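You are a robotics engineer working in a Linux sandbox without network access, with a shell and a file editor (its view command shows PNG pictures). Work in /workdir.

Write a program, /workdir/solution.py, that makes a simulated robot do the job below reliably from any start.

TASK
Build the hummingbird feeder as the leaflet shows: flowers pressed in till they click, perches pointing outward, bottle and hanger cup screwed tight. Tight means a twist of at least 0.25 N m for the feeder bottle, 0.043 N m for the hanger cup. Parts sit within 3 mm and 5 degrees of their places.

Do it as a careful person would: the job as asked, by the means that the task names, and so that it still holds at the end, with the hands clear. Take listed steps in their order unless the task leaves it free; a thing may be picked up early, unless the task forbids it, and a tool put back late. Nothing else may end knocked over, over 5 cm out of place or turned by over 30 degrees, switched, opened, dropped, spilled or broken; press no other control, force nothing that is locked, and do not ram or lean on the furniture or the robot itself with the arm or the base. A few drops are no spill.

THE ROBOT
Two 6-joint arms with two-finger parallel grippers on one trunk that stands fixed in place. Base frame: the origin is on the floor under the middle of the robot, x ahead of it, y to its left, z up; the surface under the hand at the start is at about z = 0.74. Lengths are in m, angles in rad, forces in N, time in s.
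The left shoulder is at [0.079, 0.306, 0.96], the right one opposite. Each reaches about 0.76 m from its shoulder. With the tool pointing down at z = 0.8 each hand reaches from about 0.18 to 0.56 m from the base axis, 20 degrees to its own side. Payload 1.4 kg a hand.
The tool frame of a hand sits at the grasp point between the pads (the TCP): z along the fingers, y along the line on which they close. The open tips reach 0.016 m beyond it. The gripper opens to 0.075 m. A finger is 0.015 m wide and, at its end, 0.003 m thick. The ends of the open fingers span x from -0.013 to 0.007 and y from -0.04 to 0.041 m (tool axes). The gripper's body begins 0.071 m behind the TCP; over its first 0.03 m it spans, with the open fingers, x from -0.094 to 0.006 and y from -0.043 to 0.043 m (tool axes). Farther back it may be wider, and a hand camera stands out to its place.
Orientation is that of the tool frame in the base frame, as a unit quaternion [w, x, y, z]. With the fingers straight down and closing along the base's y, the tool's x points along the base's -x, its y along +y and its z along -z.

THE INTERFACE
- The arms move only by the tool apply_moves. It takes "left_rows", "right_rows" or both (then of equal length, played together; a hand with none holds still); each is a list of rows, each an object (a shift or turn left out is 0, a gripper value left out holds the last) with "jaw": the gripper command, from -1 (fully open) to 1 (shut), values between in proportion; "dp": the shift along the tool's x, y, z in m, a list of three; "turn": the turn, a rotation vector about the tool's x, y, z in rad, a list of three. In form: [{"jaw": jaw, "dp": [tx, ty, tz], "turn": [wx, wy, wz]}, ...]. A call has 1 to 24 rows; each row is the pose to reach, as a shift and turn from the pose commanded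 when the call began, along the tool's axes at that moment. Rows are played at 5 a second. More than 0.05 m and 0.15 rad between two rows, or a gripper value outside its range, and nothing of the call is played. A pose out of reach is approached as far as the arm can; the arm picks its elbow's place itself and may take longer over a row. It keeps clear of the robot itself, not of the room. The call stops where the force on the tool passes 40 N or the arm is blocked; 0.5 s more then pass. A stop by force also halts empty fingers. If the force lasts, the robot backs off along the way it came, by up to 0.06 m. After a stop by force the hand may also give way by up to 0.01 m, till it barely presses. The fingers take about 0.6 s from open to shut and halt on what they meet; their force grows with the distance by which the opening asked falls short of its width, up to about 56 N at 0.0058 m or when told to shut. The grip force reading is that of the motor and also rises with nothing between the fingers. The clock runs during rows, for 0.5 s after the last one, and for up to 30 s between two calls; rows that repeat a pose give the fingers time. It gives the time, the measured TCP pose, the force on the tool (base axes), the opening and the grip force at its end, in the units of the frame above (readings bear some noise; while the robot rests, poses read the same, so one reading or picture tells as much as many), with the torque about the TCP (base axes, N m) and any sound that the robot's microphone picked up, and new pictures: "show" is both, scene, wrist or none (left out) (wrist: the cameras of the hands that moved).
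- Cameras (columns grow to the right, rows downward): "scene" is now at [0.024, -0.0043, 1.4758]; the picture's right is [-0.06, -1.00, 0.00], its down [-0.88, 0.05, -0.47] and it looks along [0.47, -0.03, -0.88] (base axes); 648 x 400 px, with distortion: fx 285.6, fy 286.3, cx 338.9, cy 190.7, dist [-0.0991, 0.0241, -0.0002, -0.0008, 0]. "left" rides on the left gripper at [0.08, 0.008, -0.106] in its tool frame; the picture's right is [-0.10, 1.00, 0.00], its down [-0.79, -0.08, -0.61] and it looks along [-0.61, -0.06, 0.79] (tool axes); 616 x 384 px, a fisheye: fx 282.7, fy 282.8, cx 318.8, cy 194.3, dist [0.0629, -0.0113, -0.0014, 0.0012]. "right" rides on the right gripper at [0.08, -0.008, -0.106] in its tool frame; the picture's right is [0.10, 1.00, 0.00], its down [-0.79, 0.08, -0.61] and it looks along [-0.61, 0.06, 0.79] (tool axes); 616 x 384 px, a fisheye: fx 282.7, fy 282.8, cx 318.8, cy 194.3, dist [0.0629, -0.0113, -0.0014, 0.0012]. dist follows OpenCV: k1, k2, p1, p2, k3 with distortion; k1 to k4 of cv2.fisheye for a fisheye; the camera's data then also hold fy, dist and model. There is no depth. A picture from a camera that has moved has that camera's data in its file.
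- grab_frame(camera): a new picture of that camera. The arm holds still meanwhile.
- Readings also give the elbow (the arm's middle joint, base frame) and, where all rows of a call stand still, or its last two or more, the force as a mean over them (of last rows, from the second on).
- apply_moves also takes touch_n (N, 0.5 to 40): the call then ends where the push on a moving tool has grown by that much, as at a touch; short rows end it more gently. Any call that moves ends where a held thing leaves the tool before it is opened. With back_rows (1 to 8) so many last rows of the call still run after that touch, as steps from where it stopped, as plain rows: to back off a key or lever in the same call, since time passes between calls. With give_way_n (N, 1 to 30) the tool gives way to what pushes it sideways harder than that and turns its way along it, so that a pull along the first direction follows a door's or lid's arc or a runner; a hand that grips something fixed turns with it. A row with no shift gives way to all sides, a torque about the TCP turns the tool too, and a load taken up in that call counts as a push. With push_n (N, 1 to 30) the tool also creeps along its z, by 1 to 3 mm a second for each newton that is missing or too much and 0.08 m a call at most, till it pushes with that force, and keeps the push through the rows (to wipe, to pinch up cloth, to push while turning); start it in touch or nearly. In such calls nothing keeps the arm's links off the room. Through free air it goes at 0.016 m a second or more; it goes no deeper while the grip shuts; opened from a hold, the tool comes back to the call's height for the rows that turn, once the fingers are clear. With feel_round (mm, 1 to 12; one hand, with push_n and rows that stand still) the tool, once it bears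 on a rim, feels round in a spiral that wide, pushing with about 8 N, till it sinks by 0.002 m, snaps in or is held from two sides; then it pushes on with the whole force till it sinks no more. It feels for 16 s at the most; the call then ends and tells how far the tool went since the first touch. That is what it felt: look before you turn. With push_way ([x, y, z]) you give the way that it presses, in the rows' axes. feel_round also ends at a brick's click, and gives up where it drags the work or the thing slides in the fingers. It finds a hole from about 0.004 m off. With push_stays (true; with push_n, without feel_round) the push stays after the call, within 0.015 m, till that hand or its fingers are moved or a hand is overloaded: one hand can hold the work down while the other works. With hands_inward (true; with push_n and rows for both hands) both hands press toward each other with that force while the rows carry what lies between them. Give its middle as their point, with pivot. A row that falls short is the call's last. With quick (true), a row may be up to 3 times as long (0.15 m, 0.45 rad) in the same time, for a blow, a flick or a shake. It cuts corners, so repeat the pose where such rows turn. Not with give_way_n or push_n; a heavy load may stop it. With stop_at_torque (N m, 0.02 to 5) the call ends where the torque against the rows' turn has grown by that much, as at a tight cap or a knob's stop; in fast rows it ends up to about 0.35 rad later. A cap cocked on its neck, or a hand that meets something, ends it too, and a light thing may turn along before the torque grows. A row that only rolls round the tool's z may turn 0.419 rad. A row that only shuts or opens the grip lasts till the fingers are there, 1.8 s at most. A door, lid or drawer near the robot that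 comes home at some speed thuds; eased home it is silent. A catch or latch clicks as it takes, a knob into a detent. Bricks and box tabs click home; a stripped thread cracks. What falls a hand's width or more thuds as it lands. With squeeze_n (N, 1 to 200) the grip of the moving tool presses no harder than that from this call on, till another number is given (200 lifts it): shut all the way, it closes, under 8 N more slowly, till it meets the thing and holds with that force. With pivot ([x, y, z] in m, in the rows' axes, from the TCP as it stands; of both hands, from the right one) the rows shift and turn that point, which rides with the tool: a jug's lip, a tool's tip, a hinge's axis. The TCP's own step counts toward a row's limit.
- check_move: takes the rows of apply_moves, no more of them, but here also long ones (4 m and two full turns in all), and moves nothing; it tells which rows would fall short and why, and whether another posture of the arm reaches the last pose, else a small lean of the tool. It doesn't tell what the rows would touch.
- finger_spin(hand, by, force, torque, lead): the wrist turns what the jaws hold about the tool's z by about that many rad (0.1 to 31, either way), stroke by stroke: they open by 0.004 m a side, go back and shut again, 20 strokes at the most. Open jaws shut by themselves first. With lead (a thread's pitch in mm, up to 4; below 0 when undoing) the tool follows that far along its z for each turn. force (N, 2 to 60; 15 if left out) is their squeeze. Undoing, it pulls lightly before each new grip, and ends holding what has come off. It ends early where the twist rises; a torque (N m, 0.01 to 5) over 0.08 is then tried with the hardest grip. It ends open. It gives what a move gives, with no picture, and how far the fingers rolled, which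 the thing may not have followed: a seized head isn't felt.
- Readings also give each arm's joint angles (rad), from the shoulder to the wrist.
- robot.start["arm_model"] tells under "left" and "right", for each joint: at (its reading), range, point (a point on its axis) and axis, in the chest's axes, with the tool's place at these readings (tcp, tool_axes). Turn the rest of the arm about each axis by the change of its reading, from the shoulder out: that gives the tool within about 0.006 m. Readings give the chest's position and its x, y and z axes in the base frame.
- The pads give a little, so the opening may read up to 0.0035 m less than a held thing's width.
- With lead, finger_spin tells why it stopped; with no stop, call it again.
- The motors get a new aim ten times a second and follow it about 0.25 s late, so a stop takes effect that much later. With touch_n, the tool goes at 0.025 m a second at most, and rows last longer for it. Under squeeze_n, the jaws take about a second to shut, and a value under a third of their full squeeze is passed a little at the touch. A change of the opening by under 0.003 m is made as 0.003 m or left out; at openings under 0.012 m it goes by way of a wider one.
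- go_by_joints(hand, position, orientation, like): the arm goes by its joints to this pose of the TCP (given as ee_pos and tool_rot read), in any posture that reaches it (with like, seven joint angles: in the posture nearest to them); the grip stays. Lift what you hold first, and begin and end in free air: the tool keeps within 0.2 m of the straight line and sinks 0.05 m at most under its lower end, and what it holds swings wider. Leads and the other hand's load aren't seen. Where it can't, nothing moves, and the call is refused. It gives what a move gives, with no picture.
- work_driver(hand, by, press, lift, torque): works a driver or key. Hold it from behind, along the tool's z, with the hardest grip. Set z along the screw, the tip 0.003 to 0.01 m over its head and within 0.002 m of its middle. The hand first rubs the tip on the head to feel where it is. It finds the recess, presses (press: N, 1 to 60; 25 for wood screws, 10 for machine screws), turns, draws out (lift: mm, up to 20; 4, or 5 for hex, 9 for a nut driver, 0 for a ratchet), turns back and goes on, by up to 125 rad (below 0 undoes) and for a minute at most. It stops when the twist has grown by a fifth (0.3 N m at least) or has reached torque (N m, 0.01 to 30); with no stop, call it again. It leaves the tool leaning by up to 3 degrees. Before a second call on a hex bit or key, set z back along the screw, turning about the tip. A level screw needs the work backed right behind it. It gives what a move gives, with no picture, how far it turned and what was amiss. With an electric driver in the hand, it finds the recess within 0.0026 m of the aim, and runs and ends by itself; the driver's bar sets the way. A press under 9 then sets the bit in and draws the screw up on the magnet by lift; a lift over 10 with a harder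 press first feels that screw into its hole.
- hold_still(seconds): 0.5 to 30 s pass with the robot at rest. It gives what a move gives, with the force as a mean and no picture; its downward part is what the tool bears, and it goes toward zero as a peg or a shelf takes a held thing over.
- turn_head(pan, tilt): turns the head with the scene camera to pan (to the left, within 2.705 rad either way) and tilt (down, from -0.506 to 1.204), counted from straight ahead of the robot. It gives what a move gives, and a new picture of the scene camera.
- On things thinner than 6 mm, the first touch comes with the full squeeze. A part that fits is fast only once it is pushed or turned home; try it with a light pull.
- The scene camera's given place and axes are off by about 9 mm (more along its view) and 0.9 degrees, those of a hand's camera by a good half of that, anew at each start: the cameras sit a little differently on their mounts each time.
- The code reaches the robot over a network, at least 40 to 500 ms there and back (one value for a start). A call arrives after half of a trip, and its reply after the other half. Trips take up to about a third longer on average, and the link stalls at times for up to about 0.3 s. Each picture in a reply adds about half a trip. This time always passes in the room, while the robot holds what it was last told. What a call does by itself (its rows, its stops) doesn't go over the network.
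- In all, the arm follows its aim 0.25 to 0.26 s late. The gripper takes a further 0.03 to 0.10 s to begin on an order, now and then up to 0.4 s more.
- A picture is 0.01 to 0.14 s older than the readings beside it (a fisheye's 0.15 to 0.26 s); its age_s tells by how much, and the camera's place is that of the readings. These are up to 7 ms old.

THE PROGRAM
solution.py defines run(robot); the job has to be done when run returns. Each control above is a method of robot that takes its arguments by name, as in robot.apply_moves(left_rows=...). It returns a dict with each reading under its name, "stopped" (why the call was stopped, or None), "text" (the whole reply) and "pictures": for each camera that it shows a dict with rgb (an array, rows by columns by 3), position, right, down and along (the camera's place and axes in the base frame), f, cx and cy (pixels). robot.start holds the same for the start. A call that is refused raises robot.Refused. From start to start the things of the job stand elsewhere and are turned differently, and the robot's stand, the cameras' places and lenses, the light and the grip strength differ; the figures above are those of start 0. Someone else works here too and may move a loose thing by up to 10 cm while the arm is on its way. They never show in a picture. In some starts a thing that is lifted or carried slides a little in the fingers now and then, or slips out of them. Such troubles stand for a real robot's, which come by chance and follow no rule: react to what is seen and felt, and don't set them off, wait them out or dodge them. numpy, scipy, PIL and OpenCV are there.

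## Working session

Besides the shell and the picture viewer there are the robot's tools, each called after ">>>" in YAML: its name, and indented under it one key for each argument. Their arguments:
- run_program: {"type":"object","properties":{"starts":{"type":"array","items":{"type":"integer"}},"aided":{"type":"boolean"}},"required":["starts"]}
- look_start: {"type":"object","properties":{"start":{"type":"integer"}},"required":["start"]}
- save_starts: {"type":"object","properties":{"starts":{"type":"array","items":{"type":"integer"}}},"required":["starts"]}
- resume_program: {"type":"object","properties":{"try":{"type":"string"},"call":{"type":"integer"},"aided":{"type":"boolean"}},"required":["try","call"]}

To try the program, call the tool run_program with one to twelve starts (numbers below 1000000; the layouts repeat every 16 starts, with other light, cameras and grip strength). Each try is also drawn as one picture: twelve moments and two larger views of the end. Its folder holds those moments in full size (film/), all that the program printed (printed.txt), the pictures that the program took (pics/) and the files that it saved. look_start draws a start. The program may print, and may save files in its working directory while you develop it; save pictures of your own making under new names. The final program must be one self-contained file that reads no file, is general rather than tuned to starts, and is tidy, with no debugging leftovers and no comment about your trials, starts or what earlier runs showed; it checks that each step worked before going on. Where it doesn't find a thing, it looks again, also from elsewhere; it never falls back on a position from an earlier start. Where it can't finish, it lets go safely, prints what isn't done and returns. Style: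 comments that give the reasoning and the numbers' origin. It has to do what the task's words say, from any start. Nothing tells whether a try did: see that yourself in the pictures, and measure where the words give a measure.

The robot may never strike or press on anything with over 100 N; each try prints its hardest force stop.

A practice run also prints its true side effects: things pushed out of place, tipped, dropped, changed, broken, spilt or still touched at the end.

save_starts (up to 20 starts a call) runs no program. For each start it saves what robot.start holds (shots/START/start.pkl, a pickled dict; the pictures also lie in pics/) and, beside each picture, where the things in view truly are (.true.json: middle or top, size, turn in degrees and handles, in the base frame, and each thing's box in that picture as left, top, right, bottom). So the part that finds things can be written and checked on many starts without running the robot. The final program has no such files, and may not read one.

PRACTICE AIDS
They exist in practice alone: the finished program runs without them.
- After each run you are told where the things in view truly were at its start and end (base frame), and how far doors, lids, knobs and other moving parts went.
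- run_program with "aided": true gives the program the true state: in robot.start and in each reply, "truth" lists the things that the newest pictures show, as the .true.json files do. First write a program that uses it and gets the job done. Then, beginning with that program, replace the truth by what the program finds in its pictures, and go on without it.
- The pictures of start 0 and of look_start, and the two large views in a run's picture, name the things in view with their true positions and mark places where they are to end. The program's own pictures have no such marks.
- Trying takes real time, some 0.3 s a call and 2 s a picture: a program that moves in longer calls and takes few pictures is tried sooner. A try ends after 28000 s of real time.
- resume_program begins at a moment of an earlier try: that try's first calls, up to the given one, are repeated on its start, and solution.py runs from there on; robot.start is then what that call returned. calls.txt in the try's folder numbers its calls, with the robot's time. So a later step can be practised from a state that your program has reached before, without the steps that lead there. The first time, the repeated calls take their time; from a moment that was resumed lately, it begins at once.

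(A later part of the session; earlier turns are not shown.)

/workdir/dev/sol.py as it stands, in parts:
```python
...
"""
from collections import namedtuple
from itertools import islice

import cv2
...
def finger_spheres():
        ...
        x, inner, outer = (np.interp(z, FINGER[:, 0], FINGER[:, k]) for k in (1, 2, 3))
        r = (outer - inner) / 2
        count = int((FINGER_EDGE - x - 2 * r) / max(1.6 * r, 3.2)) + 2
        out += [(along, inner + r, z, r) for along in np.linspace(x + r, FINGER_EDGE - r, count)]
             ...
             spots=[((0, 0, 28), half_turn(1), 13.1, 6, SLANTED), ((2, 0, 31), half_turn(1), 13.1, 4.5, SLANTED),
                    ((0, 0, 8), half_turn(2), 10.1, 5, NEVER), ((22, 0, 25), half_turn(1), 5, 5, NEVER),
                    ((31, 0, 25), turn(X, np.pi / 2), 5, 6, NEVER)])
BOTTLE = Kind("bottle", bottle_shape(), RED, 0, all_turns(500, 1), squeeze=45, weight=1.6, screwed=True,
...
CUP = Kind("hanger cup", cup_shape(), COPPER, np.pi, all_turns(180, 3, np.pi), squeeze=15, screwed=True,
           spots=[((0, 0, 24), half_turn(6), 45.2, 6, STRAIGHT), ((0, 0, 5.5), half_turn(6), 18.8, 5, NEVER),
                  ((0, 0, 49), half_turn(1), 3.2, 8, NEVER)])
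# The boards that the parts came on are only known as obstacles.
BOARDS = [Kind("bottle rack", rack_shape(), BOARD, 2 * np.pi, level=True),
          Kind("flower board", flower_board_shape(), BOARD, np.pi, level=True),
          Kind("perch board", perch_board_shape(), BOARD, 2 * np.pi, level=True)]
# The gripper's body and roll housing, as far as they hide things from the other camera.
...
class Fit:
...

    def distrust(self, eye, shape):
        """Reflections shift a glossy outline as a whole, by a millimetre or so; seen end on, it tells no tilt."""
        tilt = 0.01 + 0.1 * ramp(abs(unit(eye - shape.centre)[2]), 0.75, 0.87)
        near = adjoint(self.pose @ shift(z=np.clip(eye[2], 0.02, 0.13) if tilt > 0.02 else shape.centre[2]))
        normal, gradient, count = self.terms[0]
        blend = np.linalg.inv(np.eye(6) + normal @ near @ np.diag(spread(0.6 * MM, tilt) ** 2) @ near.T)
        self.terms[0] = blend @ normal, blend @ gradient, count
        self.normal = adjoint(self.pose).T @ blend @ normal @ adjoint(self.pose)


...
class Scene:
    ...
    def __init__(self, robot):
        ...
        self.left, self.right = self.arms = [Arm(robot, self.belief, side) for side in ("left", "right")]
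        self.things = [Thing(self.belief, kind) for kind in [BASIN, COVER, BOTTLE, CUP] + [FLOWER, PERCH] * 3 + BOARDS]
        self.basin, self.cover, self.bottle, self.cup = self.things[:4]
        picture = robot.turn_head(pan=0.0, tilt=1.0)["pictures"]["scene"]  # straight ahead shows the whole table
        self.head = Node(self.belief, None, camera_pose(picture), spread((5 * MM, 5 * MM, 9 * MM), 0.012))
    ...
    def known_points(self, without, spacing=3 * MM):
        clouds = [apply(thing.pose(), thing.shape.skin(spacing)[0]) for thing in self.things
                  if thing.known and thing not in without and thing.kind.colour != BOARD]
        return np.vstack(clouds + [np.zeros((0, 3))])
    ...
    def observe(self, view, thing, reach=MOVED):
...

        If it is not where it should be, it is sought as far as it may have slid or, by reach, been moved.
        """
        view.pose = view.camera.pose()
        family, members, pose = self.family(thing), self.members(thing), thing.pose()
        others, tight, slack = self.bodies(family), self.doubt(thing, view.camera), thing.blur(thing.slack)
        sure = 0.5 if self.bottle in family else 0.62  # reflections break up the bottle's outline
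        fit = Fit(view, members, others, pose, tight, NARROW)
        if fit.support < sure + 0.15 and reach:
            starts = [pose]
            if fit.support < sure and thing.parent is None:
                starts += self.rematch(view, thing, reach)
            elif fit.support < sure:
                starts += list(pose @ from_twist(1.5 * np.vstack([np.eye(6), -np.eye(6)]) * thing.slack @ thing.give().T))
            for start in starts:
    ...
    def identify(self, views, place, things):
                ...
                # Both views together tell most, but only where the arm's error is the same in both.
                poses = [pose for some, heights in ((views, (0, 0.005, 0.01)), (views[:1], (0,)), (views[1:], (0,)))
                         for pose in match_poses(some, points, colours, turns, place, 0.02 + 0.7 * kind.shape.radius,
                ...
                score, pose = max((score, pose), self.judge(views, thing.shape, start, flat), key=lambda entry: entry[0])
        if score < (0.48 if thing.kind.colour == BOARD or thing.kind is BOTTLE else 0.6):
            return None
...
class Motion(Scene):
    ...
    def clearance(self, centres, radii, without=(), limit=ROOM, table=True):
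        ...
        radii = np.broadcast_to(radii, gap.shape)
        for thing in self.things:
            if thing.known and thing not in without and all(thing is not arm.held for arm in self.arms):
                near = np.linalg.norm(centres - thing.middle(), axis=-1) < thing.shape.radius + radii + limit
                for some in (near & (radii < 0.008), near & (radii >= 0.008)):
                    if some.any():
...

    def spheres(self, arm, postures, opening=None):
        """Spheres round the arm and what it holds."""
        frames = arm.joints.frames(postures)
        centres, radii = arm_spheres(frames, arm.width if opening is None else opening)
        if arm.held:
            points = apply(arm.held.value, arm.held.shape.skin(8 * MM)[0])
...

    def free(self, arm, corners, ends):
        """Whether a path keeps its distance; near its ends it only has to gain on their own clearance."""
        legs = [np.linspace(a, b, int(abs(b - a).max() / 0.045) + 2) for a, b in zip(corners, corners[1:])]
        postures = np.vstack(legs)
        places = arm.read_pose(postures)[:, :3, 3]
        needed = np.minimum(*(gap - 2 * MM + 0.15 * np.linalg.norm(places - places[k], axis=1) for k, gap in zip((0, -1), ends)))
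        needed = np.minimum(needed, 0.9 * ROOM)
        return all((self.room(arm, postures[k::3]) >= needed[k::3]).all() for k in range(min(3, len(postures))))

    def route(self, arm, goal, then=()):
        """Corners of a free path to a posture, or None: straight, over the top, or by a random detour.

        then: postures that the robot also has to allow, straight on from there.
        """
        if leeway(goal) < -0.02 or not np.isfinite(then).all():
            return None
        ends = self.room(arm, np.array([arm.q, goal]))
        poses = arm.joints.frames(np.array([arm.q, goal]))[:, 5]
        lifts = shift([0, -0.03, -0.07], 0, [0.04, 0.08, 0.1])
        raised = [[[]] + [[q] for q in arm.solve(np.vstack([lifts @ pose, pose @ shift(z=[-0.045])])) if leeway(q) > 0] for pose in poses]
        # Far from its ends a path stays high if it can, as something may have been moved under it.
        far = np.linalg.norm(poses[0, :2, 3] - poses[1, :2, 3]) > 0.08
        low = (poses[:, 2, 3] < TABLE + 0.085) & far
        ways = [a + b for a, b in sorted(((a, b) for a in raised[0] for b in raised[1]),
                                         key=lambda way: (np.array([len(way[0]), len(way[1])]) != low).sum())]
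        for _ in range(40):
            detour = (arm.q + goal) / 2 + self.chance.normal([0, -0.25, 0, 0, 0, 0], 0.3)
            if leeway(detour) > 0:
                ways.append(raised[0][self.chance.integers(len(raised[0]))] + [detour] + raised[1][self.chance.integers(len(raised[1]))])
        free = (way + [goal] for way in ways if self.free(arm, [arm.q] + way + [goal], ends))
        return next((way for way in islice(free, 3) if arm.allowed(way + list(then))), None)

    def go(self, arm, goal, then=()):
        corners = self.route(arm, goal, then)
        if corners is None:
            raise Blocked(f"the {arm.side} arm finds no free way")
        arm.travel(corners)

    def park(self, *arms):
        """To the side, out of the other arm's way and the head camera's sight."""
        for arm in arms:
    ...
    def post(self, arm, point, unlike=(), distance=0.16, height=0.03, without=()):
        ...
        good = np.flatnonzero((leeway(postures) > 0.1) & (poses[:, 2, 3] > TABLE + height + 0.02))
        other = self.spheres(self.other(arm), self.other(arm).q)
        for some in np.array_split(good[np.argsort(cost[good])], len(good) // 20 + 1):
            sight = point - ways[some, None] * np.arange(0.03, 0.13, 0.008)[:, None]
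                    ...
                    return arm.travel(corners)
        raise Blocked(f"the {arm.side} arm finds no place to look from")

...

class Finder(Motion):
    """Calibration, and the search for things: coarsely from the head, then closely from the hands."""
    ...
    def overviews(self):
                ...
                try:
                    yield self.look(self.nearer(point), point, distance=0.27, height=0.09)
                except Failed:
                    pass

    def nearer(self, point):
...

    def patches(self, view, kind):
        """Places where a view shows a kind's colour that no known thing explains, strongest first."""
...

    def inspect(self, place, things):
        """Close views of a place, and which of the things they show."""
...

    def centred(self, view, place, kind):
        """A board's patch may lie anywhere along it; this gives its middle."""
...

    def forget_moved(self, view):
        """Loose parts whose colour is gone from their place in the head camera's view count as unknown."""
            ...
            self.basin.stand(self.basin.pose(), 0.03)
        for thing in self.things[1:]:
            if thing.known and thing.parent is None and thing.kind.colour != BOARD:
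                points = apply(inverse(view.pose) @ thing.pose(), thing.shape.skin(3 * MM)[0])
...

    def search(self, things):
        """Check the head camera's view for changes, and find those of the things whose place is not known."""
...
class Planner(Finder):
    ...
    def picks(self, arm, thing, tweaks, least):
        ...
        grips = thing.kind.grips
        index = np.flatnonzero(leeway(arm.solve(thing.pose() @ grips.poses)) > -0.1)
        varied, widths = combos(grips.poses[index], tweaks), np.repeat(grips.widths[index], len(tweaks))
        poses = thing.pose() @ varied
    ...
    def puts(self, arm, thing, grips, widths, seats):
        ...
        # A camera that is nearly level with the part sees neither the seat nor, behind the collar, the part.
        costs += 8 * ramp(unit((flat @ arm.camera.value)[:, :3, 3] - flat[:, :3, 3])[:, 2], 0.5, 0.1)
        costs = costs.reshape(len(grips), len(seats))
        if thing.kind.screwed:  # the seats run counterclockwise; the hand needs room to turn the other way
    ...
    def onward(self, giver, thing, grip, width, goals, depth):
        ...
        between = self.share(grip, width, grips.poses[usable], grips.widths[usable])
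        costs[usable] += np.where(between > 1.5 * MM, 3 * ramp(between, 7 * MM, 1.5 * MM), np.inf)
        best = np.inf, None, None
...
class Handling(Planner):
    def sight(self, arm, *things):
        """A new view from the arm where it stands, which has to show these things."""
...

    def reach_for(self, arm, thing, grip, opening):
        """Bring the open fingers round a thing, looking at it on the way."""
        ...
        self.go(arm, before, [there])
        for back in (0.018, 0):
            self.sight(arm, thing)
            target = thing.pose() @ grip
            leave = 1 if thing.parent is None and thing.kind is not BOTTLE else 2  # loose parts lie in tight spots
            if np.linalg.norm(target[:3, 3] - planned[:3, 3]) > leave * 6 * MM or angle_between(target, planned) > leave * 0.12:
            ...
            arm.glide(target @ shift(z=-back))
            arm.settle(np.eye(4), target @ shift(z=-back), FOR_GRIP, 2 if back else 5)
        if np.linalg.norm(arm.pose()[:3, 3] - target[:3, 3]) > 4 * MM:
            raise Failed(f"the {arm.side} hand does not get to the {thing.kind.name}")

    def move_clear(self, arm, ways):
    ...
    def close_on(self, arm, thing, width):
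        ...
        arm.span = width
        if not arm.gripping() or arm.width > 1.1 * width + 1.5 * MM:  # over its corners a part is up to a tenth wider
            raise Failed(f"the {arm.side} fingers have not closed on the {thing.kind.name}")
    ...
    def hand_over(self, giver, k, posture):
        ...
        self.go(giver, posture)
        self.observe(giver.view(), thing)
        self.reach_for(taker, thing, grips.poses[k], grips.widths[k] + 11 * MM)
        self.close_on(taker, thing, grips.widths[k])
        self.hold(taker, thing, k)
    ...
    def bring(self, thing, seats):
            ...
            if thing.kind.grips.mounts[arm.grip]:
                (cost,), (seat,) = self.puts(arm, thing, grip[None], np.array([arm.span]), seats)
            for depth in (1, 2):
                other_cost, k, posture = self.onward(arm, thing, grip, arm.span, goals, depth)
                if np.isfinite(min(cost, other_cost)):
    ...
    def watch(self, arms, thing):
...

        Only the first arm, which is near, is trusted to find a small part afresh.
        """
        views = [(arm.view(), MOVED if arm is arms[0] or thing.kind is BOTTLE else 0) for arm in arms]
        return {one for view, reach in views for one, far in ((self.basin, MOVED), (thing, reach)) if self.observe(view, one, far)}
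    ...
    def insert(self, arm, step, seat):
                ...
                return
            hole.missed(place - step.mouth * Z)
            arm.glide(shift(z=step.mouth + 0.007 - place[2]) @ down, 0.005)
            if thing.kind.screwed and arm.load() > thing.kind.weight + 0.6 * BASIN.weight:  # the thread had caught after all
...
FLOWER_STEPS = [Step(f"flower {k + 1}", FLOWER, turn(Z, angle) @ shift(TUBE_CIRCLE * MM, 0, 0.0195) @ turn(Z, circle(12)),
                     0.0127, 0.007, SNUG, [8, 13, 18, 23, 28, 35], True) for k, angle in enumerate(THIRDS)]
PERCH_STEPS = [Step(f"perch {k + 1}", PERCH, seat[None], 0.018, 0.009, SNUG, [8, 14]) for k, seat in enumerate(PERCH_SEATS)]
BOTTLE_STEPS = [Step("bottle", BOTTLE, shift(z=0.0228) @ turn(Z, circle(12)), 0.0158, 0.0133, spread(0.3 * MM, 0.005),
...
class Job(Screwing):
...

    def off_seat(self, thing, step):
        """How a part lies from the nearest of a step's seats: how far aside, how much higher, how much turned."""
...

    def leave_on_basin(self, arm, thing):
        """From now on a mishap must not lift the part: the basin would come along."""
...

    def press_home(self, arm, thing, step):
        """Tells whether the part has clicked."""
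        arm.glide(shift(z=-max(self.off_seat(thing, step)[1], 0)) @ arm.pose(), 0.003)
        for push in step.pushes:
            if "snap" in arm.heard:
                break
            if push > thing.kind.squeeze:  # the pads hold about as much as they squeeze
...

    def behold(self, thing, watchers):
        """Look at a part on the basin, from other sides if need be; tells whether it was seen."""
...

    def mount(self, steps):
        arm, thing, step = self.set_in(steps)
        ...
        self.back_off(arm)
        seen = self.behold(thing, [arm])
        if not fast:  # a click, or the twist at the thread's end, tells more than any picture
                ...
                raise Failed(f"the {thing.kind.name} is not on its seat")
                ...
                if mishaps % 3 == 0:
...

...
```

```bash
cd /workdir/dev; cp -r src /workdir/tmp/src_046; cat > /workdir/tmp/e1.py <<'EOF'
import sys; sys.path.insert(0,'/workdir/dev')
from ed import *
# 1 boards
sub('55','''BOARDS = [Kind("bottle rack", rack_shape(), BOARD, 2 * np.pi, level=True),
          Kind("flower board", flower_board_shape(), BOARD, np.pi, level=True),
          Kind("perch board", perch_board_shape(), BOARD, 2 * np.pi, level=True)]''',
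'''BOARDS = [Kind("flower board", flower_board_shape(), BOARD, np.pi, level=True),
          Kind("perch board", perch_board_shape(), BOARD, 2 * np.pi, level=True),
          Kind("bottle rack", rack_shape(), BOARD, 2 * np.pi, level=True)]''')
sub('wrap.py',"{f'B{i}':b for i,b in enumerate(BOARDS)}","{f'B{(i+1)%3}':b for i,b in enumerate(BOARDS)}")
between('75','    def patches(','    def inspect(','''    def uncovered(self, view, xs, ys, plane, things):
        """The cells of a map of the table that lie before the leaflets and that none of these things hides."""
        points = [apply(thing.pose(), thing.shape.skin(3 * MM)[0]) for thing in things if thing.known]
        covered = cv2.dilate(stamp(view.onto_plane(np.vstack(points), plane), xs, ys), np.ones((3, 3), np.uint8))
        return (1 - covered) * (xs[:, None] < np.interp(ys, WALL_YS, self.wall) - 0.008)

    def patches(self, view, kind):
        """Places where a view shows a kind's colour that no known thing explains, strongest first."""
        xs, ys = np.arange(self.edge - 0.05, 0.8, CELL), np.arange(-0.68, 0.5, CELL)
        plane, blur = TABLE + min(kind.shape.radius / 2, 0.02), min(kind.shape.radius / 2, 0.025) / CELL
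        free = cv2.erode(self.uncovered(view, xs, ys, plane, self.parts), np.ones((3, 3), np.uint8))
        like = ndimage.gaussian_filter(likeness(kind.colour, view.from_above(xs, ys, plane), view.cast) * free, blur)
        return peaks(like, xs, ys, plane, int(3 * blur), 0.07)

    def outlines(self, view, kind):
        """Places where a view shows a board's outline, best first.  Its colour alone is too like the table's."""
        xs, ys, plane = np.arange(self.edge - 0.1, self.edge + 0.4, CELL), np.arange(-0.68, 0.5, CELL), TABLE + 0.008
        slopes = np.array(np.gradient(ndimage.gaussian_filter(likeness(BOARD, view.from_above(xs, ys, plane), view.cast), 1.2)))
        slopes = slopes * self.uncovered(view, xs, ys, plane, self.things) / np.maximum(np.hypot(*slopes), 0.12)
        steps, best = np.arange(-45, 46) * CELL, 0
        grid = np.stack(np.broadcast_arrays(steps[:, None], steps, 0), -1)
        for pose in turn(Z, circle(45, np.pi)):
            rim = np.gradient(ramp((abs(grid @ pose[:3, :2]) - kind.shape.vertices.max(0)[:2]).max(-1), CELL, -CELL))
            match = sum(cv2.filter2D(slope, -1, kernel, borderType=cv2.BORDER_CONSTANT) for slope, kernel in zip(slopes, rim))
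            best = np.maximum(best, match / np.hypot(*rim).sum())
        return peaks(best, xs, ys, plane, 25, 0.45)

''')
sub('75','''class Finder(Motion):''','''CELL = 3 * MM  # of maps of the table: about one pixel of the head camera


def peaks(values, xs, ys, z, width, least):
    """The places of a map's local maxima, highest first."""
    i, j = np.nonzero((values == ndimage.maximum_filter(values, width)) & (values > least))
    return np.c_[xs[i], ys[j], np.full(len(i), z)][np.argsort(-values[i, j])]


class Finder(Motion):''')
between('75','    def centred(','    def forget_moved(','')
between('75','    def search(',None,'''    def follow_up(self, view, things, find, tries):
        """Inspect the likeliest places in a view for as long as one of these like-coloured things is missing."""
        tried = []
        while len(tried) < tries and not all(thing.known for thing in things):
            missing = [thing for thing in things if not thing.known]
            places = [place for thing in {thing.kind: thing for thing in missing}.values() for place in find(view, thing.kind)
                      if all(np.linalg.norm(place - old) > 0.6 * thing.shape.radius for old in tried)]
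            if not places:
                return
            tried.append(places[0])
            with suppress(Failed):
                self.inspect(places[0], missing)

    def search(self):
        """Check the head camera's view for changes, and find the things whose place is not known."""
        for view in self.overviews():
            if view.camera is self.head:
                self.forget_moved(view)
            for colour in (RED, COPPER, YELLOW, GREEN):
                self.follow_up(view, [part for part in self.parts if part.kind.colour == colour], self.patches, 6)
            if view.camera is self.head:
                self.follow_up(view, self.boards, self.outlines, 5)
            if all(part.known for part in self.parts):
                return
''')
sub('10','from collections import namedtuple\n','from collections import namedtuple\nfrom contextlib import suppress\n')
sub('60','''        self.things = [Thing(self.belief, kind) for kind in [BASIN, COVER, BOTTLE, CUP] + [FLOWER, PERCH] * 3 + BOARDS]
        self.basin, self.cover, self.bottle, self.cup = self.things[:4]
''','''        self.parts = [Thing(self.belief, kind) for kind in [BASIN, COVER, BOTTLE, CUP] + [FLOWER, PERCH] * 3]
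        self.boards = [Thing(self.belief, kind) for kind in BOARDS]
        self.things = self.parts + self.boards
        self.basin, self.cover, self.bottle, self.cup = self.parts[:4]
''')
sub('wrap.py',"    if not hasattr(JOB,'mounter')","    if not hasattr(JOB,'parts'): JOB.parts=JOB.things[:10];JOB.boards=JOB.things[10:]\n    if not hasattr(JOB,'mounter')")
sub('60','''        clouds = [apply(thing.pose(), thing.shape.skin(spacing)[0]) for thing in self.things
                  if thing.known and thing not in without and thing.kind.colour != BOARD]''','''        clouds = [apply(part.pose(), part.shape.skin(spacing)[0]) for part in self.parts if part.known and part not in without]''')
sub('60','if score < (0.48 if thing.kind.colour == BOARD or thing.kind is BOTTLE else 0.6):','if score < (0.48 if thing.kind is BOTTLE else 0.55 if thing in self.boards else 0.6):')
sub('75','''        for thing in self.things:
            if thing.known and thing.parent is None and thing.kind.colour != BOARD:
                if np.linalg.norm(thing.middle() - place) < 0.1 + thing.shape.radius:
                    self.observe(view, thing, 0)''','''        for part in self.parts:
            if part.known and part.parent is None and np.linalg.norm(part.middle() - place) < 0.1 + part.shape.radius:
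                self.observe(view, part, 0)''')
sub('75','''        for thing in self.things[1:]:
            if thing.known and thing.parent is None and thing.kind.colour != BOARD:''','''        for thing in self.parts[1:]:
            if thing.known and thing.parent is None:''')
sub('75','''                try:
                    yield self.look(self.nearer(point), point, distance=0.27, height=0.09)
                except Failed:
                    pass''','''                with suppress(Failed):
                    yield self.look(self.nearer(point), point, distance=0.27, height=0.09)''')
# 9 observe
sub('60','''        others, tight, slack = self.bodies(family), self.doubt(thing, view.camera), thing.blur(thing.slack)''','''        others, tight, slack = self.bodies(family), self.doubt(thing, view.camera), thing.blur(thing.slack) * (reach > 0)''')
sub('60','''        if fit.support < sure + 0.15 and reach:
            starts = [pose]
            if fit.support < sure and thing.parent is None:
                starts += self.rematch(view, thing, reach)
            elif fit.support < sure:
''','''        if fit.support < sure + 0.15 and (reach or thing.parent):
            starts = [pose]
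            if fit.support < sure and thing.parent is None:
                starts += self.rematch(view, thing, reach)
            elif fit.support < sure and reach:
''')
sub('60','''        If it is not where it should be, it is sought as far as it may have slid or, by reach, been moved.''','''        If it is not where it should be, it is sought as far as it may have slid or, by reach, been moved.
        With no reach it is taken to have stayed put.''')
between('60','    def distrust(','        self.terms[0] = blend','''    def distrust(self, eye, shape):
        """Reflections shift a glossy outline and change its width, which looks like depth; seen end on, it tells no tilt."""
        sight = unit(eye - shape.centre)
        tilt = 0.01 + 0.1 * ramp(abs(sight[2]), 0.75, 0.87)
        near = adjoint(self.pose @ shift(z=np.clip(eye[2], 0.02, 0.13) if tilt > 0.02 else shape.centre[2]))
        errors = near @ np.c_[np.diag(spread(0.6 * MM, tilt)), spread(4 * MM * sight, 0), spread(0, 0.06 * np.cross(Z, sight))]
        normal, gradient, count = self.terms[0]
        blend = np.linalg.inv(np.eye(6) + normal @ errors @ errors.T)
''')
sub('85','MOVED if arm is arms[0] or thing.kind is BOTTLE else 0','MOVED if arm is arms[0] else 0')
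sub('85','is trusted to find a small part afresh','is trusted to find the part afresh')
# 6 fingers
sub('50','''        r = (outer - inner) / 2
''','''        inner *= z < -25  # the pads themselves are flat
        r = (outer - inner) / 2
''')
sub('85','1.1 * width + 1.5 * MM','1.1 * width + 2.5 * MM')
# 8 routes
between('70','    def spheres(','        centres, radii = arm_spheres(frames','''    def spheres(self, arm, postures, without=()):
        """Spheres round the arm and what it holds."""
        frames = arm.joints.frames(postures)
''')
sub('70','''arm_spheres(frames, arm.width if opening is None else opening)
        if arm.held:''','''arm_spheres(frames, arm.width)
        if arm.held and arm.held not in without:''')
between('70','    def free(','    def go(','''    def free(self, arm, corners, ends):
        """Whether a path keeps its distance.  Near the ends, given as (place, clearance), it only has to gain on theirs."""
        postures = np.vstack([np.linspace(a, b, int(abs(b - a).max() / 0.045) + 2) for a, b in zip(corners, corners[1:])])
        places = arm.read_pose(postures)[:, :3, 3]
        needed = np.minimum(*(gap - 2 * MM + 0.15 * np.linalg.norm(places - place, axis=1) for place, gap in ends))
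        needed = np.minimum(needed, 0.9 * ROOM)
        return all((self.room(arm, postures[k::3]) >= needed[k::3]).all() for k in range(min(3, len(postures))))

    def plain_ways(self, arm, goal, ends):
        """Free ways that go straight, or first and last up or along the fingers."""
        poses = arm.joints.frames(np.array([arm.q, goal]))[:, 5]
        lifts = shift([0, -0.03, -0.07, -0.03], 0, [0.04, 0.08, 0.1, 0.17])
        raised = [[[]] + [[q] for q in arm.solve(np.vstack([lifts @ pose, pose @ shift(z=[-0.045])])) if leeway(q) > 0] for pose in poses]
        # Far from its ends a path stays high if it can, as something may have been moved under it.
        low = (poses[:, 2, 3] < TABLE + 0.085) & (np.linalg.norm(poses[0, :2, 3] - poses[1, :2, 3]) > 0.08)
        ways = sorted(((a, b) for a in raised[0] for b in raised[1]), key=lambda way: (np.array([len(way[0]), len(way[1])]) != low).sum())
        return (a + b + [goal] for a, b in ways if self.free(arm, [arm.q] + a + b + [goal], ends))

    def winding_ways(self, arm, goal, ends):
        """Free ways through tight places: from each end grows a tree of random steps, mostly upward, till they see each other."""
        trees = [[arm.q]], [[goal]]
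        for k in range(240):
            tree, other = trees[k % 2], trees[1 - k % 2]
            path = tree[self.chance.integers(len(tree), size=2).max()]  # young branches are preferred
            pose = arm.joints.frames(path[-1])[5]
            step = self.chance.normal(spread(0.04 * Z, 0), spread(0.04, 0.3)) * self.chance.choice([0.3, 1])
            q = arm.solve((shift(*step[:3]) @ pose @ from_twist(step * spread(0, 1)))[None])[0]
            if leeway(q) > 0 and self.free(arm, [path[-1], q], ends):
                tree.append(path + [q])
                rest = other[self.chance.integers(len(other), size=2).max()]
                if self.free(arm, [q, rest[-1]], ends):
                    way = tree[-1] + rest[::-1]
                    yield self.shortened(arm, way[::-1] if k % 2 else way, ends)

    def shortened(self, arm, way, ends):
        """A way without its start and its needless corners."""
        if len(way) == 1:
            return []
        k = next((k for k in range(len(way) - 1, 1, -1) if self.free(arm, [way[0], way[k]], ends)), 1)
        return [way[k]] + self.shortened(arm, way[k:], ends)

    def route(self, arm, goal, then=()):
        """Corners of a free path to a posture, or None.  then: postures that the robot also has to allow from there."""
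        if leeway(goal) < -0.02 or not np.isfinite(then).all():
            return None
        both = np.array([arm.q, goal])
        ends = list(zip(arm.read_pose(both)[:, :3, 3], self.room(arm, both)))
        for ways in (self.plain_ways, self.winding_ways):
            for way in islice(ways(arm, goal, ends), 2):
                if arm.allowed(way + list(then)):
                    return way
        return None

''')
between('70','        other = self.spheres(self.other(arm), self.other(arm).q)\n        for some','        raise Blocked(f"the {arm.side} arm finds no place','''        other = self.spheres(self.other(arm), self.other(arm).q, without)

        def suits(k):
            sight = point - ways[k] * np.arange(0.03, 0.13, 0.008)[:, None]
            return (min(gaps(sight, 0.0, *other).min(), self.clearance(sight, 0.0, without)) > 6 * MM
                    and self.room(arm, postures[k][None], 0.025)[0] > 0.8 * ROOM)

        for k in islice(filter(suits, good[np.argsort(cost[good])]), 0, 40, 8):  # neighbours in rank would fail alike
            corners = self.route(arm, postures[k])
            if corners:
                return arm.travel(corners)
''')
EOF
python3 /workdir/tmp/e1.py; grep -n "spheres(\|\.free(\|\.route(\|search(" src/*.py | grep -v "def " | cut -c1-170; cat src/87_sliding.py src/88_screwing.py
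```

```text
src/50_arm.py:348:FINGER_SPHERES = finger_spheres()
src/50_arm.py:364:    hand = hand_spheres(opening)
src/55_kinds.py:24:        hand = hand_spheres(opening)
src/70_motion.py:18:    centres, radii = arm_spheres(arm.origin @ link_frames(arm.sign, postures), opening)
src/70_motion.py:51:        centres, radii = arm_spheres(frames, arm.width)
src/70_motion.py:60:        centres, radii = self.spheres(arm, postures)
src/70_motion.py:61:        other_centres, other_radii = self.spheres(self.other(arm), self.other(arm).q)
src/70_motion.py:81:        return (a + b + [goal] for a, b in ways if self.free(arm, [arm.q] + a + b + [goal], ends))
src/70_motion.py:92:            if leeway(q) > 0 and self.free(arm, [path[-1], q], ends):
src/70_motion.py:95:                if self.free(arm, [q, rest[-1]], ends):
src/70_motion.py:103:        k = next((k for k in range(len(way) - 1, 1, -1) if self.free(arm, [way[0], way[k]], ends)), 1)
src/70_motion.py:119:        corners = self.route(arm, goal, then)
src/70_motion.py:154:        other = self.spheres(self.other(arm), self.other(arm).q, without)
src/70_motion.py:162:            corners = self.route(arm, postures[k])
src/80_plans.py:42:                centres, radii = arm_spheres(arm.joints.frames(postures[some]), opening)
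src/80_plans.py:94:        centres, radii = arm_spheres(giver.joints.frames(postures[good]), 0.04)
src/80_plans.py:111:            centres, radii = arm_spheres(taker.joints.frames(takes[k]), FULL_OPENING)
src/80_plans.py:112:            own_centres, own_radii = arm_spheres(giver.joints.frames(postures[k]), 0.04)
src/80_plans.py:131:                    still, moving = hand_spheres(first), hand_spheres(second)
src/85_handling.py:146:            corners = self.route(arm, postures[k, 2])
src/90_job.py:181:                    self.search([thing for thing in self.things if mishaps == 0 and not self.done or thing.kind.colour != BOARD])


# ---------------------------------------------------------------- sliding the basin

SHOULDERS = np.array([[0.06, 0.3], [0.06, -0.3]])
PERCH_SEATS = turn(Z, THIRDS) @ shift(SOCKET_CIRCLE * MM, 0, 0.0034)
# Where the perches will be, and the fingers that set them.
APRON = apply(PERCH_SEATS, np.array([[33, -21, 25], [33, 0, 25], [33, 21, 25], [0, -20, 25], [0, 20, 25]]) * MM).reshape(-1, 3)


class Sliding(Handling):
    """The basin is slid by one of its sockets to where the hands can work on it."""

    shunned = ()  # its poses at which the work has failed again and again

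    def unease(self, poses, reach, apron):
        """A cost for each place of the basin: 1 for each cm by which the nearer arm is farther off than reach."""
        radii = np.sort(np.linalg.norm(poses[:, None, :2, 3] - SHOULDERS, axis=2), 1)
        costs = 100 * np.maximum(radii[:, 0] - reach, 0) + 20 * np.maximum(radii[:, 1] - reach - 0.07, 0)
        costs += 100 * np.maximum(max(self.edge + 0.08, DECK[0] + 0.175) - poses[:, 0, 3], 0) ** 0.7
        for pose in self.shunned:
            costs += 5 * ramp(np.linalg.norm(poses[:, :3, 3] - pose[:3, 3], axis=1) / 0.06 + angle_between(poses, pose) / 0.8, 1, 0)
        if apron:
            costs += 8 * ramp(self.clearance(apply(poses, APRON), 0.0, self.family(self.basin), 0.03, False), 0.03, 0)
        return costs

    def slide_path(self, target):
        """The basin's poses straight to a target, or None if it would touch something on the way."""
        start = self.basin.pose()
        way, yaw = target[:3, 3] - start[:3, 3], to_twist(inverse(start) @ target)[5]
        shares = eased(int((np.linalg.norm(way) + 0.1 * abs(yaw)) / 0.008) + 3)
        poses = shift(*(shares[:, None] * way).T) @ start @ turn(Z, shares * yaw)
        points = np.vstack([apply(local, shape.skin(8 * MM)[0]) for shape, local in self.members(self.basin)])
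        points = points[np.hypot(points[:, 0], points[:, 1]) > 0.052]
        gap = self.clearance(apply(poses[::2], points), 0.0, self.family(self.basin), table=False)
        return poses if gap.min() > min(0.012, gap[0] - 2 * MM) and gap[-1] > 0.012 else None

    def plan_slide(self, reach, apron):
        """The best slide that is worth its trouble, as the pick and the basin's poses; or None."""
        start, steps = self.basin.pose(), np.arange(-12, 13) * 0.02
        targets = combos(shift(steps[:18]), shift(y=steps), start, turn(Z, np.array([0, -25, 25, -50, 50]) * DEG))
        costs = (self.unease(targets, reach, apron) + np.linalg.norm(targets[:, :3, 3] - start[:3, 3], axis=1) / 0.06
                 + angle_between(targets, start))
        worth = np.flatnonzero(costs < self.unease(start[None], reach, apron)[0] - 1.5)
        picks = self.all_picks([self.basin])[:30] if len(worth) else []
        for index in worth[np.argsort(costs[worth])][:600]:
            poses = self.slide_path(targets[index])
            for pick in picks if poses is not None else ():
                hands = np.concatenate([poses[::3] @ pick.grip, along(poses[-1] @ pick.grip, [0, BACK])])
                if self.hand_clearance(pick.arm, pick.arm.solve(hands)[None], np.array([pick.opening]), self.family(self.basin))[0] > 4 * MM:
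                    return pick, poses

    def bring_near(self, reach, apron):
        """Slide the basin, in up to three legs, while that gains anything."""
        for _ in range(3):
            slide = self.plan_slide(reach, apron)
            if slide is None:
                return
            pick, poses = slide
            arm = pick.arm
            self.park(self.other(arm))
            self.grasp(pick)
            grip = inverse(self.basin.pose()) @ arm.pose()
            try:
                arm.follow(arm.solve_near(poses @ grip))
            finally:
                self.basin.stand(arm.pose() @ inverse(grip), 4 * MM)
            self.open_up(arm)
            self.back_off(arm)
            self.sight(arm, self.basin)
# ---------------------------------------------------------------- screwing

# Nothing but the table's friction holds the basin: it turns along at about 0.025 N m for each N that the hand
# pushes down.  So the push sets the twist, and no thread can be overdone.
RUNNING_PUSH = 7
SEATED = 0.1  # N m over the free-running twist: half of what that push allows, and four times the reading's noise
CHUNK, NUDGE = 22.5 * DEG, 9 * DEG  # the turns between two readings while the part runs down, and once it is seated


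class Screwing(Sliding):
    """The hand turns about the thread's true axis, which the robot's own spin would miss by some degrees."""

    def on_axis(self, headings, height):
        """Hand poses straight over the basin's middle, at a height over its foot."""
        basin = self.basin.pose()
        return basin @ shift(z=height) @ turn(Z, headings - heading(basin)) @ DOWN

    def height_of(self, arm):
        return (inverse(self.basin.pose()) @ arm.pose())[2, 3]

    def sweep(self, arm, height):
        """How far the hand can turn from where it is: clockwise, and back."""
        angles = np.arange(-48, 49) * 5 * DEG
        postures = arm.solve(self.on_axis(heading(arm.pose() @ DOWN) + angles, height))
        good = self.hand_clearance(arm, postures[:, None], np.full(len(angles), FULL_OPENING), self.family(self.basin)) > 5 * MM
        good[48] = True
        breaks = np.cumsum(~good)
        run = angles[good & (breaks == breaks[48])]
        return -run[0], run[-1]

    def swing(self, arm, angle, height):
        """The postures for a turn on the axis, clockwise, at up to 0.13 rad a row."""
        headings = heading(arm.pose() @ DOWN) - angle * eased(int(abs(angle) / 0.09) + 2)
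        return arm.solve_near(self.on_axis(headings, height))

    def turn_down(self, arm, angle, push):
        """Turn the gripped part while pushing it down; gives how far the hand has turned."""
        before, postures = arm.pose(), self.swing(arm, angle, self.height_of(arm))
        aims = arm.leading(postures) + arm.winding(np.vstack([postures, postures[-1:]]), before[:3, 3], -push * Z)
        arm.play(arm.spaced(aims))
        return to_twist(inverse(before) @ arm.pose())[5]

    def regrip(self, arm, thing, step):
        """Open, turn back as far as the arm can, and shut again."""
        thread, width = step.thread, arm.span
        arm.relax()
        arm.set_jaw(width + 20 * MM)
        back = (self.sweep(arm, thread.grip)[1] + 1e-6) // thread.facet * thread.facet
        if back == 0:
            raise Failed(f"the {arm.side} arm has no room to turn the {thing.kind.name}")
        goal = heading(arm.pose() @ DOWN) + back
        arm.follow(self.swing(arm, -back, thread.grip))
        self.observe(arm.view(), self.basin)
        arm.settle(np.eye(4), self.on_axis(goal, thread.grip), FOR_GRIP)
        self.close_on(arm, thing, width)

    def screw(self, arm, thing, step):
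        """Run a part down its thread, which has caught as it was set on, and tighten it.

        Tells whether that took about as many turns as the thread has.
        """
        thread, twists, firm, room = step.thread, [0.03] * 5, 0, None
        while thing.turned < (thread.turns + 1.5) * 2 * np.pi:
            # Past the thread's length the basin must be turning along unfelt, on a slick spot.
            push = thread.pushes[firm - 1] if firm else RUNNING_PUSH * (1 + ramp(thing.turned / (2 * np.pi) - thread.turns, 0.1, 0.4))
            if room is None:
                room = self.sweep(arm, self.height_of(arm))[0]
                arm.press(arm.pose()[:3, 3], -push * Z)
            if room < NUDGE:
                self.regrip(arm, thing, step)
                room = None
                continue
            angle = min(room, NUDGE if firm else CHUNK)
            if firm:
                arm.set_jaw(0, squeeze_n=thread.squeeze)
                arm.press(arm.pose()[:3, 3], -push * Z)
            turned, room = self.turn_down(arm, angle, push), room - angle
            if not arm.gripping():
                raise Failed(f"the {thing.kind.name} has slipped out of the fingers")
            rise = arm.twist - np.median(twists)
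            if firm and rise > thread.twist:
                thing.loosen(spread((0, 0, thread.pitch * thread.turns / 3), 0))
                return thing.turned > 0.75 * thread.turns * 2 * np.pi
            firm = firm + 1 if rise > SEATED else 0
            if firm > len(thread.pushes):
                break
            if not firm:
                twists.append(arm.twist)
                thing.turned += turned
                height = thread.pitch * max(thread.turns - thing.turned / (2 * np.pi), 0)
                pose = self.basin.pose() @ step.seats[0] @ shift(z=height) @ turn(Z, heading(thing.value) - turned)
                thing.put(self.basin, pose, step.play, SLACK_MOUNTED)
        raise Failed(f"the {thing.kind.name} does not get tight")
```

```bash
cd /workdir/dev; cat > /workdir/tmp/e2.py <<'EOF'
import sys; sys.path.insert(0,'/workdir/dev')
from ed import *
# 2,3 seats
between('90','    def off_seat(','    def leave_on_basin(','''    def seat_of(self, thing, step):
        """The nearest of a step's seats; where any turn will do, turned as the part is."""
        pose = inverse(self.basin.pose()) @ thing.pose()
        seat = step.seats[angle_between(step.seats, pose).argmin()]
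        return self.basin.pose() @ (seat @ turn(Z, heading(inverse(seat) @ pose)) if len(step.seats) > 3 else seat)

    def off_seat(self, thing, step):
        """How a part lies from its seat: how far aside, how much higher, how much turned."""
        miss = inverse(self.seat_of(thing, step)) @ thing.pose()
        return np.linalg.norm(miss[:2, 3]), miss[2, 3], angle_between(miss, np.eye(4))

    def in_mouth(self, thing, step):
        aside, height, angle = self.off_seat(thing, step)
        return thing.known and thing.kind is step.kind and aside < 3.5 * MM and height < step.inside and angle < 12 * DEG

    def in_place(self, thing, step):
        """Within the task's 3 mm and, with a degree to spare, its 5 degrees."""
        aside, height, angle = self.off_seat(thing, step)
        return np.hypot(aside, height) < 3 * MM and angle < 4 * DEG

    def suppose_seated(self, thing, step):
        """Only the next pictures can tell how far down it has gone."""
        thing.put(self.basin, self.seat_of(thing, step), step.play + spread(3 * MM * Z, 0), SLACK_MOUNTED)

    def seen_seated(self, thing, step, watchers, looks=3):
        """Whether a part is seen on its seat, by these arms or else from other sides.  If no look shows it, it is lost."""
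        ways, seen = [], False
        while True:
            if self.watch(watchers, thing) == {self.basin, thing}:
                seen = True
                if self.in_place(thing, step):
                    return True
            if len(ways) == looks:
                if not seen:
                    thing.lose()
                return False
            watchers = [self.nearer(thing.middle())]
            self.post(watchers[0], thing.middle(), ways, without=[thing])
            ways.append(unit(thing.middle() - watchers[0].camera.pose()[:3, 3]))

    def search_seats(self, steps):
        """A part that has been lost from sight may be sitting in a seat."""
        for step in steps:
            things = self.loose(step.kind)
            lost = [thing for thing in things if not thing.known]
            if lost and not any(self.in_mouth(thing, step) for thing in things):
                self.suppose_seated(lost[0], step)
                try:
                    self.seen_seated(lost[0], step, [], 2)
                except Blocked:
                    lost[0].lose()

    def anchor(self):
        """Mounted parts sit at their seats, but for their play: a cover that has shifted must not mislead."""
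        for step in STEPS:
            if step.name in self.done:
                thing = self.done[step.name]
                thing.put(self.basin, self.seat_of(thing, step), step.play, SLACK_MOUNTED)
        self.basin.loosen(spread(1 * MM, (0.002, 0.002, 0.02)))

''')
between('90','    def press_home(','        for push in step.pushes','''    def press_home(self, arm, thing, step):
        """Tells whether the part has clicked."""
        pose, seat = thing.pose(), self.seat_of(thing, step)
        square = pose @ turn(Z, heading(inverse(pose) @ seat)) @ inverse(pose)  # a peg that is turned in its socket jams
        arm.glide(shift(z=min(seat[2, 3] - pose[2, 3], 0)) @ square @ arm.pose(), 0.003)
''')
between('90','    def behold(','    def mount(','')
between('90','        seen = self.behold(thing, [arm])','            if step.clicks and','''        self.suppose_seated(thing, step)
        if fast:  # a click, or the twist at the thread's end, tells more than any picture
            self.watch([arm], thing)
        else:
            if not self.seen_seated(thing, step, [arm]):
                raise Failed(f"the {thing.kind.name} is not on its seat")
''')
sub('90','''                    self.search([thing for thing in self.things if mishaps == 0 and not self.done or thing.kind.colour != BOARD])
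''','''                    self.search_seats(left if mishaps else ())
                    self.search()
''')
between('90','            thing = self.done[step.name]\n            if not self.behold','    def build(','''            with suppress(Blocked):  # it was seen on its seat before
                if not self.seen_seated(self.done[step.name], step, []):
                    del self.done[step.name]

''')
sub('90','0.0127, 0.007, SNUG,','0.0127, 0.004, SNUG,')
sub('90','0.018, 0.009, SNUG, [8, 14]) for','0.018, 0.009, spread(0.3 * MM, (0.02, 0.02, 0.04)), [8, 14])\n               for')
sub('90','''                    self.shunned += (self.basin.pose(),)''','''                    self.shunned += (self.basin.pose(),)''')
sub('85','''            hole.missed(place - step.mouth * Z)
''','''            if place[2] > step.mouth + 0.009:
                raise Failed(f"something is in the way of the {thing.kind.name}")
            hole.missed(place - step.mouth * Z)
''')
sub('60','''                poses = [pose for some, heights in ((views, (0, 0.005, 0.01)), (views[:1], (0,)), (views[1:], (0,)))''','''                poses = [pose for some, heights in ((views, lifts), (views[:1], (0,)), (views[1:], (0,)))''')
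sub('60','''        tried = []
        for thing in {thing.kind''','''        # It may lie on a board or, if it has been dropped there, on the basin.
        tried, lifts = [], np.arange(0, 0.04 if np.linalg.norm(place - self.basin.middle()) < 0.08 else 0.011, 0.005)
        for thing in {thing.kind''')
# 5 wire grips
sub('55','''((0, 0, 8), half_turn(2), 10.1, 5, NEVER), ((22, 0, 25), half_turn(1), 5, 5, NEVER),
                    ((31, 0, 25), turn(X, np.pi / 2), 5, 6, NEVER)])''','''((0, 0, 8), half_turn(2), 10.1, 5, NEVER), ((21, 0, 25), turn(X, circle(12, np.pi)), 5, 4, NEVER)]
             + [((33.5, y, 25), turn(Y, circle(12, np.pi)) @ turn(Z, np.pi / 2), 5, 4, NEVER) for y in (-13, 13)])''')
sub('80','''        index = np.flatnonzero(leeway(arm.solve(thing.pose() @ grips.poses)) > -0.1)
''','''        poses = thing.pose() @ grips.poses
        # Fingers that point upward, or close steeply, would be in the table.
        index = np.flatnonzero((poses[:, 2, 2] < 0.1) & (abs(poses[:, 2, 1]) * (grips.widths / 2 + 4 * MM) < poses[:, 2, 3] - TABLE))
        index = index[leeway(arm.solve(poses[index])) > -0.1]
''')
# 7 cup
sub('55','''((0, 0, 24), half_turn(6), 45.2, 6, STRAIGHT), ((0, 0, 5.5), half_turn(6), 18.8, 5, NEVER),
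                  ((0, 0, 49), half_turn(1), 3.2, 8, NEVER)])''','''((0, 0, 24), half_turn(12), 45.2, 6, STRAIGHT), ((0, 0, 3.5), half_turn(12), 18.8, 5, NEVER)])''')
sub('80','np.where(between > 1.5 * MM, 3 * ramp(between, 7 * MM, 1.5 * MM), np.inf)','np.where(between > 0, 3 * ramp(between, 7 * MM, 1.5 * MM) + 4 * ramp(between, 3 * MM, 0), np.inf)')
# 10
between('85','    def sight(','    def reach_for(','''    def sight(self, arm, thing):
        """A new view of a thing.  If it does not show from here, the arm looks from elsewhere and comes back."""
        posture, ways = arm.q, []
        while not self.observe(arm.view(), thing):
            ways.append(unit(thing.middle() - arm.camera.pose()[:3, 3]))
            if len(ways) == 3:
                raise Failed(f"the {arm.side} camera does not find the {thing.kind.name}")
            self.post(arm, thing.middle(), ways, without=[thing])
        if ways:
            self.go(arm, posture)

''')
sub('85','''        for back in (0.018, 0):
            self.sight(arm, thing)
''','''        self.sight(arm, thing)
        for back in (0.018, 0):
''')
sub('85','''            arm.settle(np.eye(4), target @ shift(z=-back), FOR_GRIP, 2 if back else 5)
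''','''            arm.settle(np.eye(4), target @ shift(z=-back), FOR_GRIP, 2 if back else 5)
            if back:
                self.observe(arm.view(), thing)
''')
sub('85','''        self.observe(giver.view(), thing)
''','''        self.observe(giver.view(), thing)
        giver.hand.loosen(spread(2.5 * MM, 0.015))  # the two arms were only calibrated against each other near the table
''')
# 11
sub('80','''        costs += 8 * ramp(unit((flat @ arm.camera.value)[:, :3, 3] - flat[:, :3, 3])[:, 2], 0.5, 0.1)
''','''        steepness = unit((flat @ arm.camera.value)[:, :3, 3] - flat[:, :3, 3])[:, 2]
        costs += np.where(steepness > 0.25, 8 * ramp(steepness, 0.5, 0.1), np.inf)
''')
sub('85','''np.array([arm.span]), seats)
''','''np.array([arm.span]), seats)
                goals[arm][arm.grip] = cost  # as it truly sits in the fingers; or it would be handed to and fro
''')
sub('wrap.py',"_ip=Job.in_place","traced(Motion,'route',None,lambda s,r,a,*k:f'{a.side} '+('NONE' if r is None else f'{len(r)}')) if 0 else 0\n_ip=Job.in_place")
EOF
python3 /workdir/tmp/e2.py; cd /workdir/tmp/m; cat ../w1.py; OMP_NUM_THREADS=1 python3 ../r1.py 2>&1 | grep route | cut -c1-60; ls /workdir/runs/046_start7{2,4}/ck; grep -n "cup" /workdir/runs/046_start7{2,4}/log.txt | grep -v obs | cut -c1-210 | awk 'NR%3==1' | head -40
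```

```text
import sys; sys.path.insert(0,'/workdir/dev')
from t7 import *
for f,steps,idx in (('/workdir/runs/037_start48/ck/969.pkl',PERCH_STEPS[1:2],7),('/workdir/runs/037_start49/ck/937.pkl',CUP_STEPS,3)):
    job=restore(f,Job);th=job.things[idx]
    goals=job.goals(th,np.concatenate([s.seats for s in steps]))
    for a in job.arms:
        g=goals[a];print(a.side,np.isfinite(g).sum(),[(gr(th,k),round(g[k],1)) for k in np.argsort(g)[:3] if np.isfinite(g[k])])
    for p in job.all_picks([th])[:12]:
        t=time.time();print(p.arm.side,gr(th,p.index),round(p.cost,1),[job.onward(p.arm,th,p.grip,p.width,goals,d)[:2] for d in (1,2)],'%.1f'%(time.time()-t))
65:1969 left route 3 0.6s q [ 1.06  0.61  2.18 -0.75  2.2   
65:2414 left route 2 0.9s q [1.18 1.17 0.87 1.29 1.93 0.12] 
69:828 right route 4 1.4s q [ 1.08  0.75  2.27 -1.18  2.36  
70:985 right route 2 0.1s q [1.   0.7  1.54 0.81 2.05 0.5 ] 
72:855 left route 3 0.9s q [1.11 1.14 0.81 1.05 1.57 1.68] t
73:741 right route 1 0.0s q [-0.71  0.07  1.82  1.19  1.57 -
73:826 right route 4 0.6s q [ 0.83  0.39  2.36 -0.55  0.96 -
72:971 left route 2 0.0s q [ 0.85  0.34  2.45 -0.31  1.45 -0
/workdir/runs/046_start72/ck:
1009.pkl
1025.pkl
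1075.pkl
1100.pkl
1105.pkl
1133.pkl
200.pkl
213.pkl
231.pkl
267.pkl
285.pkl
304.pkl
324.pkl
344.pkl
365.pkl
413.pkl
430.pkl
446.pkl
458.pkl
48.pkl
486.pkl
502.pkl
526.pkl
542.pkl
560.pkl
574.pkl
641.pkl
662.pkl
710.pkl
800.pkl
823.pkl
855.pkl
888.pkl
905.pkl
937.pkl
971.pkl
972.pkl
973.pkl
974.pkl
975.pkl
994.pkl

/workdir/runs/046_start74/ck:
1063.pkl
1164.pkl
1264.pkl
1405.pkl
1623.pkl
1789.pkl
184.pkl
1970.pkl
204.pkl
2111.pkl
2248.pkl
2398.pkl
243.pkl
2551.pkl
260.pkl
2662.pkl
279.pkl
2856.pkl
296.pkl
2996.pkl
2999.pkl
3136.pkl
314.pkl
338.pkl
357.pkl
375.pkl
388.pkl
407.pkl
429.pkl
443.pkl
48.pkl
507.pkl
528.pkl
536.pkl
560.pkl
728.pkl
897.pkl
/workdir/runs/046_start72/log.txt:30:[80] IDENT at [ 0.242 -0.212] -> cup(279.5 -205.5 33.8 | yaw -61.4 tilt 89.7) [0.78 0.77 0.77 0.77 0.77 0.77] 8.1s
/workdir/runs/046_start72/log.txt:586:[823] FAILED the left hand does not get to the hanger cup
/workdir/runs/046_start72/log.txt:598:[855] FAILED the left hand does not get to the hanger cup
/workdir/runs/046_start72/log.txt:616:[889] >grasp left cup (278.8 -204.8 30.7 | yaw -62.4 tilt 89.5) k8 w45 at [-7.621  0.    19.6  ] z [0.866 0.    0.5  ] open 61 tilt 32 c 0.2
/workdir/runs/046_start72/log.txt:629:[917] >grasp left cup (277.4 -206.8 29.4 | yaw -58.8 tilt 90.0) k6 w45 at [-6.223  0.    17.777] z [0.707 0.    0.707] open 61 tilt 45 c 3.2
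/workdir/runs/046_start72/log.txt:648:[970] >grasp left cup (271.3 -218.3 30.1 | yaw -58.1 tilt 90.0) k11 w45 at [-8.5    0.    21.722] z [0.966 0.    0.259] open 61 tilt 16 c 7.5
/workdir/runs/046_start72/log.txt:657:[973] >grasp left cup (271.3 -218.3 30.1 | yaw -58.1 tilt 90.0) k6 w45 at [-6.223  0.    17.777] z [0.707 0.    0.707] open 61 tilt 45 c 9.8
/workdir/runs/046_start72/log.txt:666:[979] >grasp left cup (271.3 -218.3 30.0 | yaw -58.1 tilt 90.0) k8 w45 at [-7.621  0.    19.6  ] z [0.866 0.    0.5  ] open 61 tilt 31 c 10.6
/workdir/runs/046_start72/log.txt:679:[1006] >grasp left cup (271.2 -219.3 30.8 | yaw -55.1 tilt 90.6) k6 w45 at [-6.223  0.    17.777] z [0.707 0.    0.707] open 61 tilt 45 c 13.2
/workdir/runs/046_start72/log.txt:692:[1037] IDENT at [ 0.26  -0.212] -> cup(270.4 -222.9 29.6 | yaw -53.7 tilt 90.5) [0.74 0.74 0.73 0.73 0.73 0.73] 3.2s
/workdir/runs/046_start72/log.txt:711:[1085] IDENT at [ 0.26  -0.212] -> cup(270.7 -222.9 30.5 | yaw -63.4 tilt 89.3) [0.78 0.77 0.77 0.77 0.77 0.77] 3.0s
/workdir/runs/046_start72/log.txt:727:[1105] >lay_down right cup
/workdir/runs/046_start72/log.txt:745:   cup unknown
/workdir/runs/046_start74/log.txt:736:[1405] FAILED there is no way to take and mount a hanger cup
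/workdir/runs/046_start74/log.txt:872:[1970] FAILED there is no way to take and mount a hanger cup
/workdir/runs/046_start74/log.txt:950:[2398] FAILED there is no way to take and mount a hanger cup
/workdir/runs/046_start74/log.txt:1051:[2856] FAILED there is no way to take and mount a hanger cup
/workdir/runs/046_start74/log.txt:1110:   cup unknown
```

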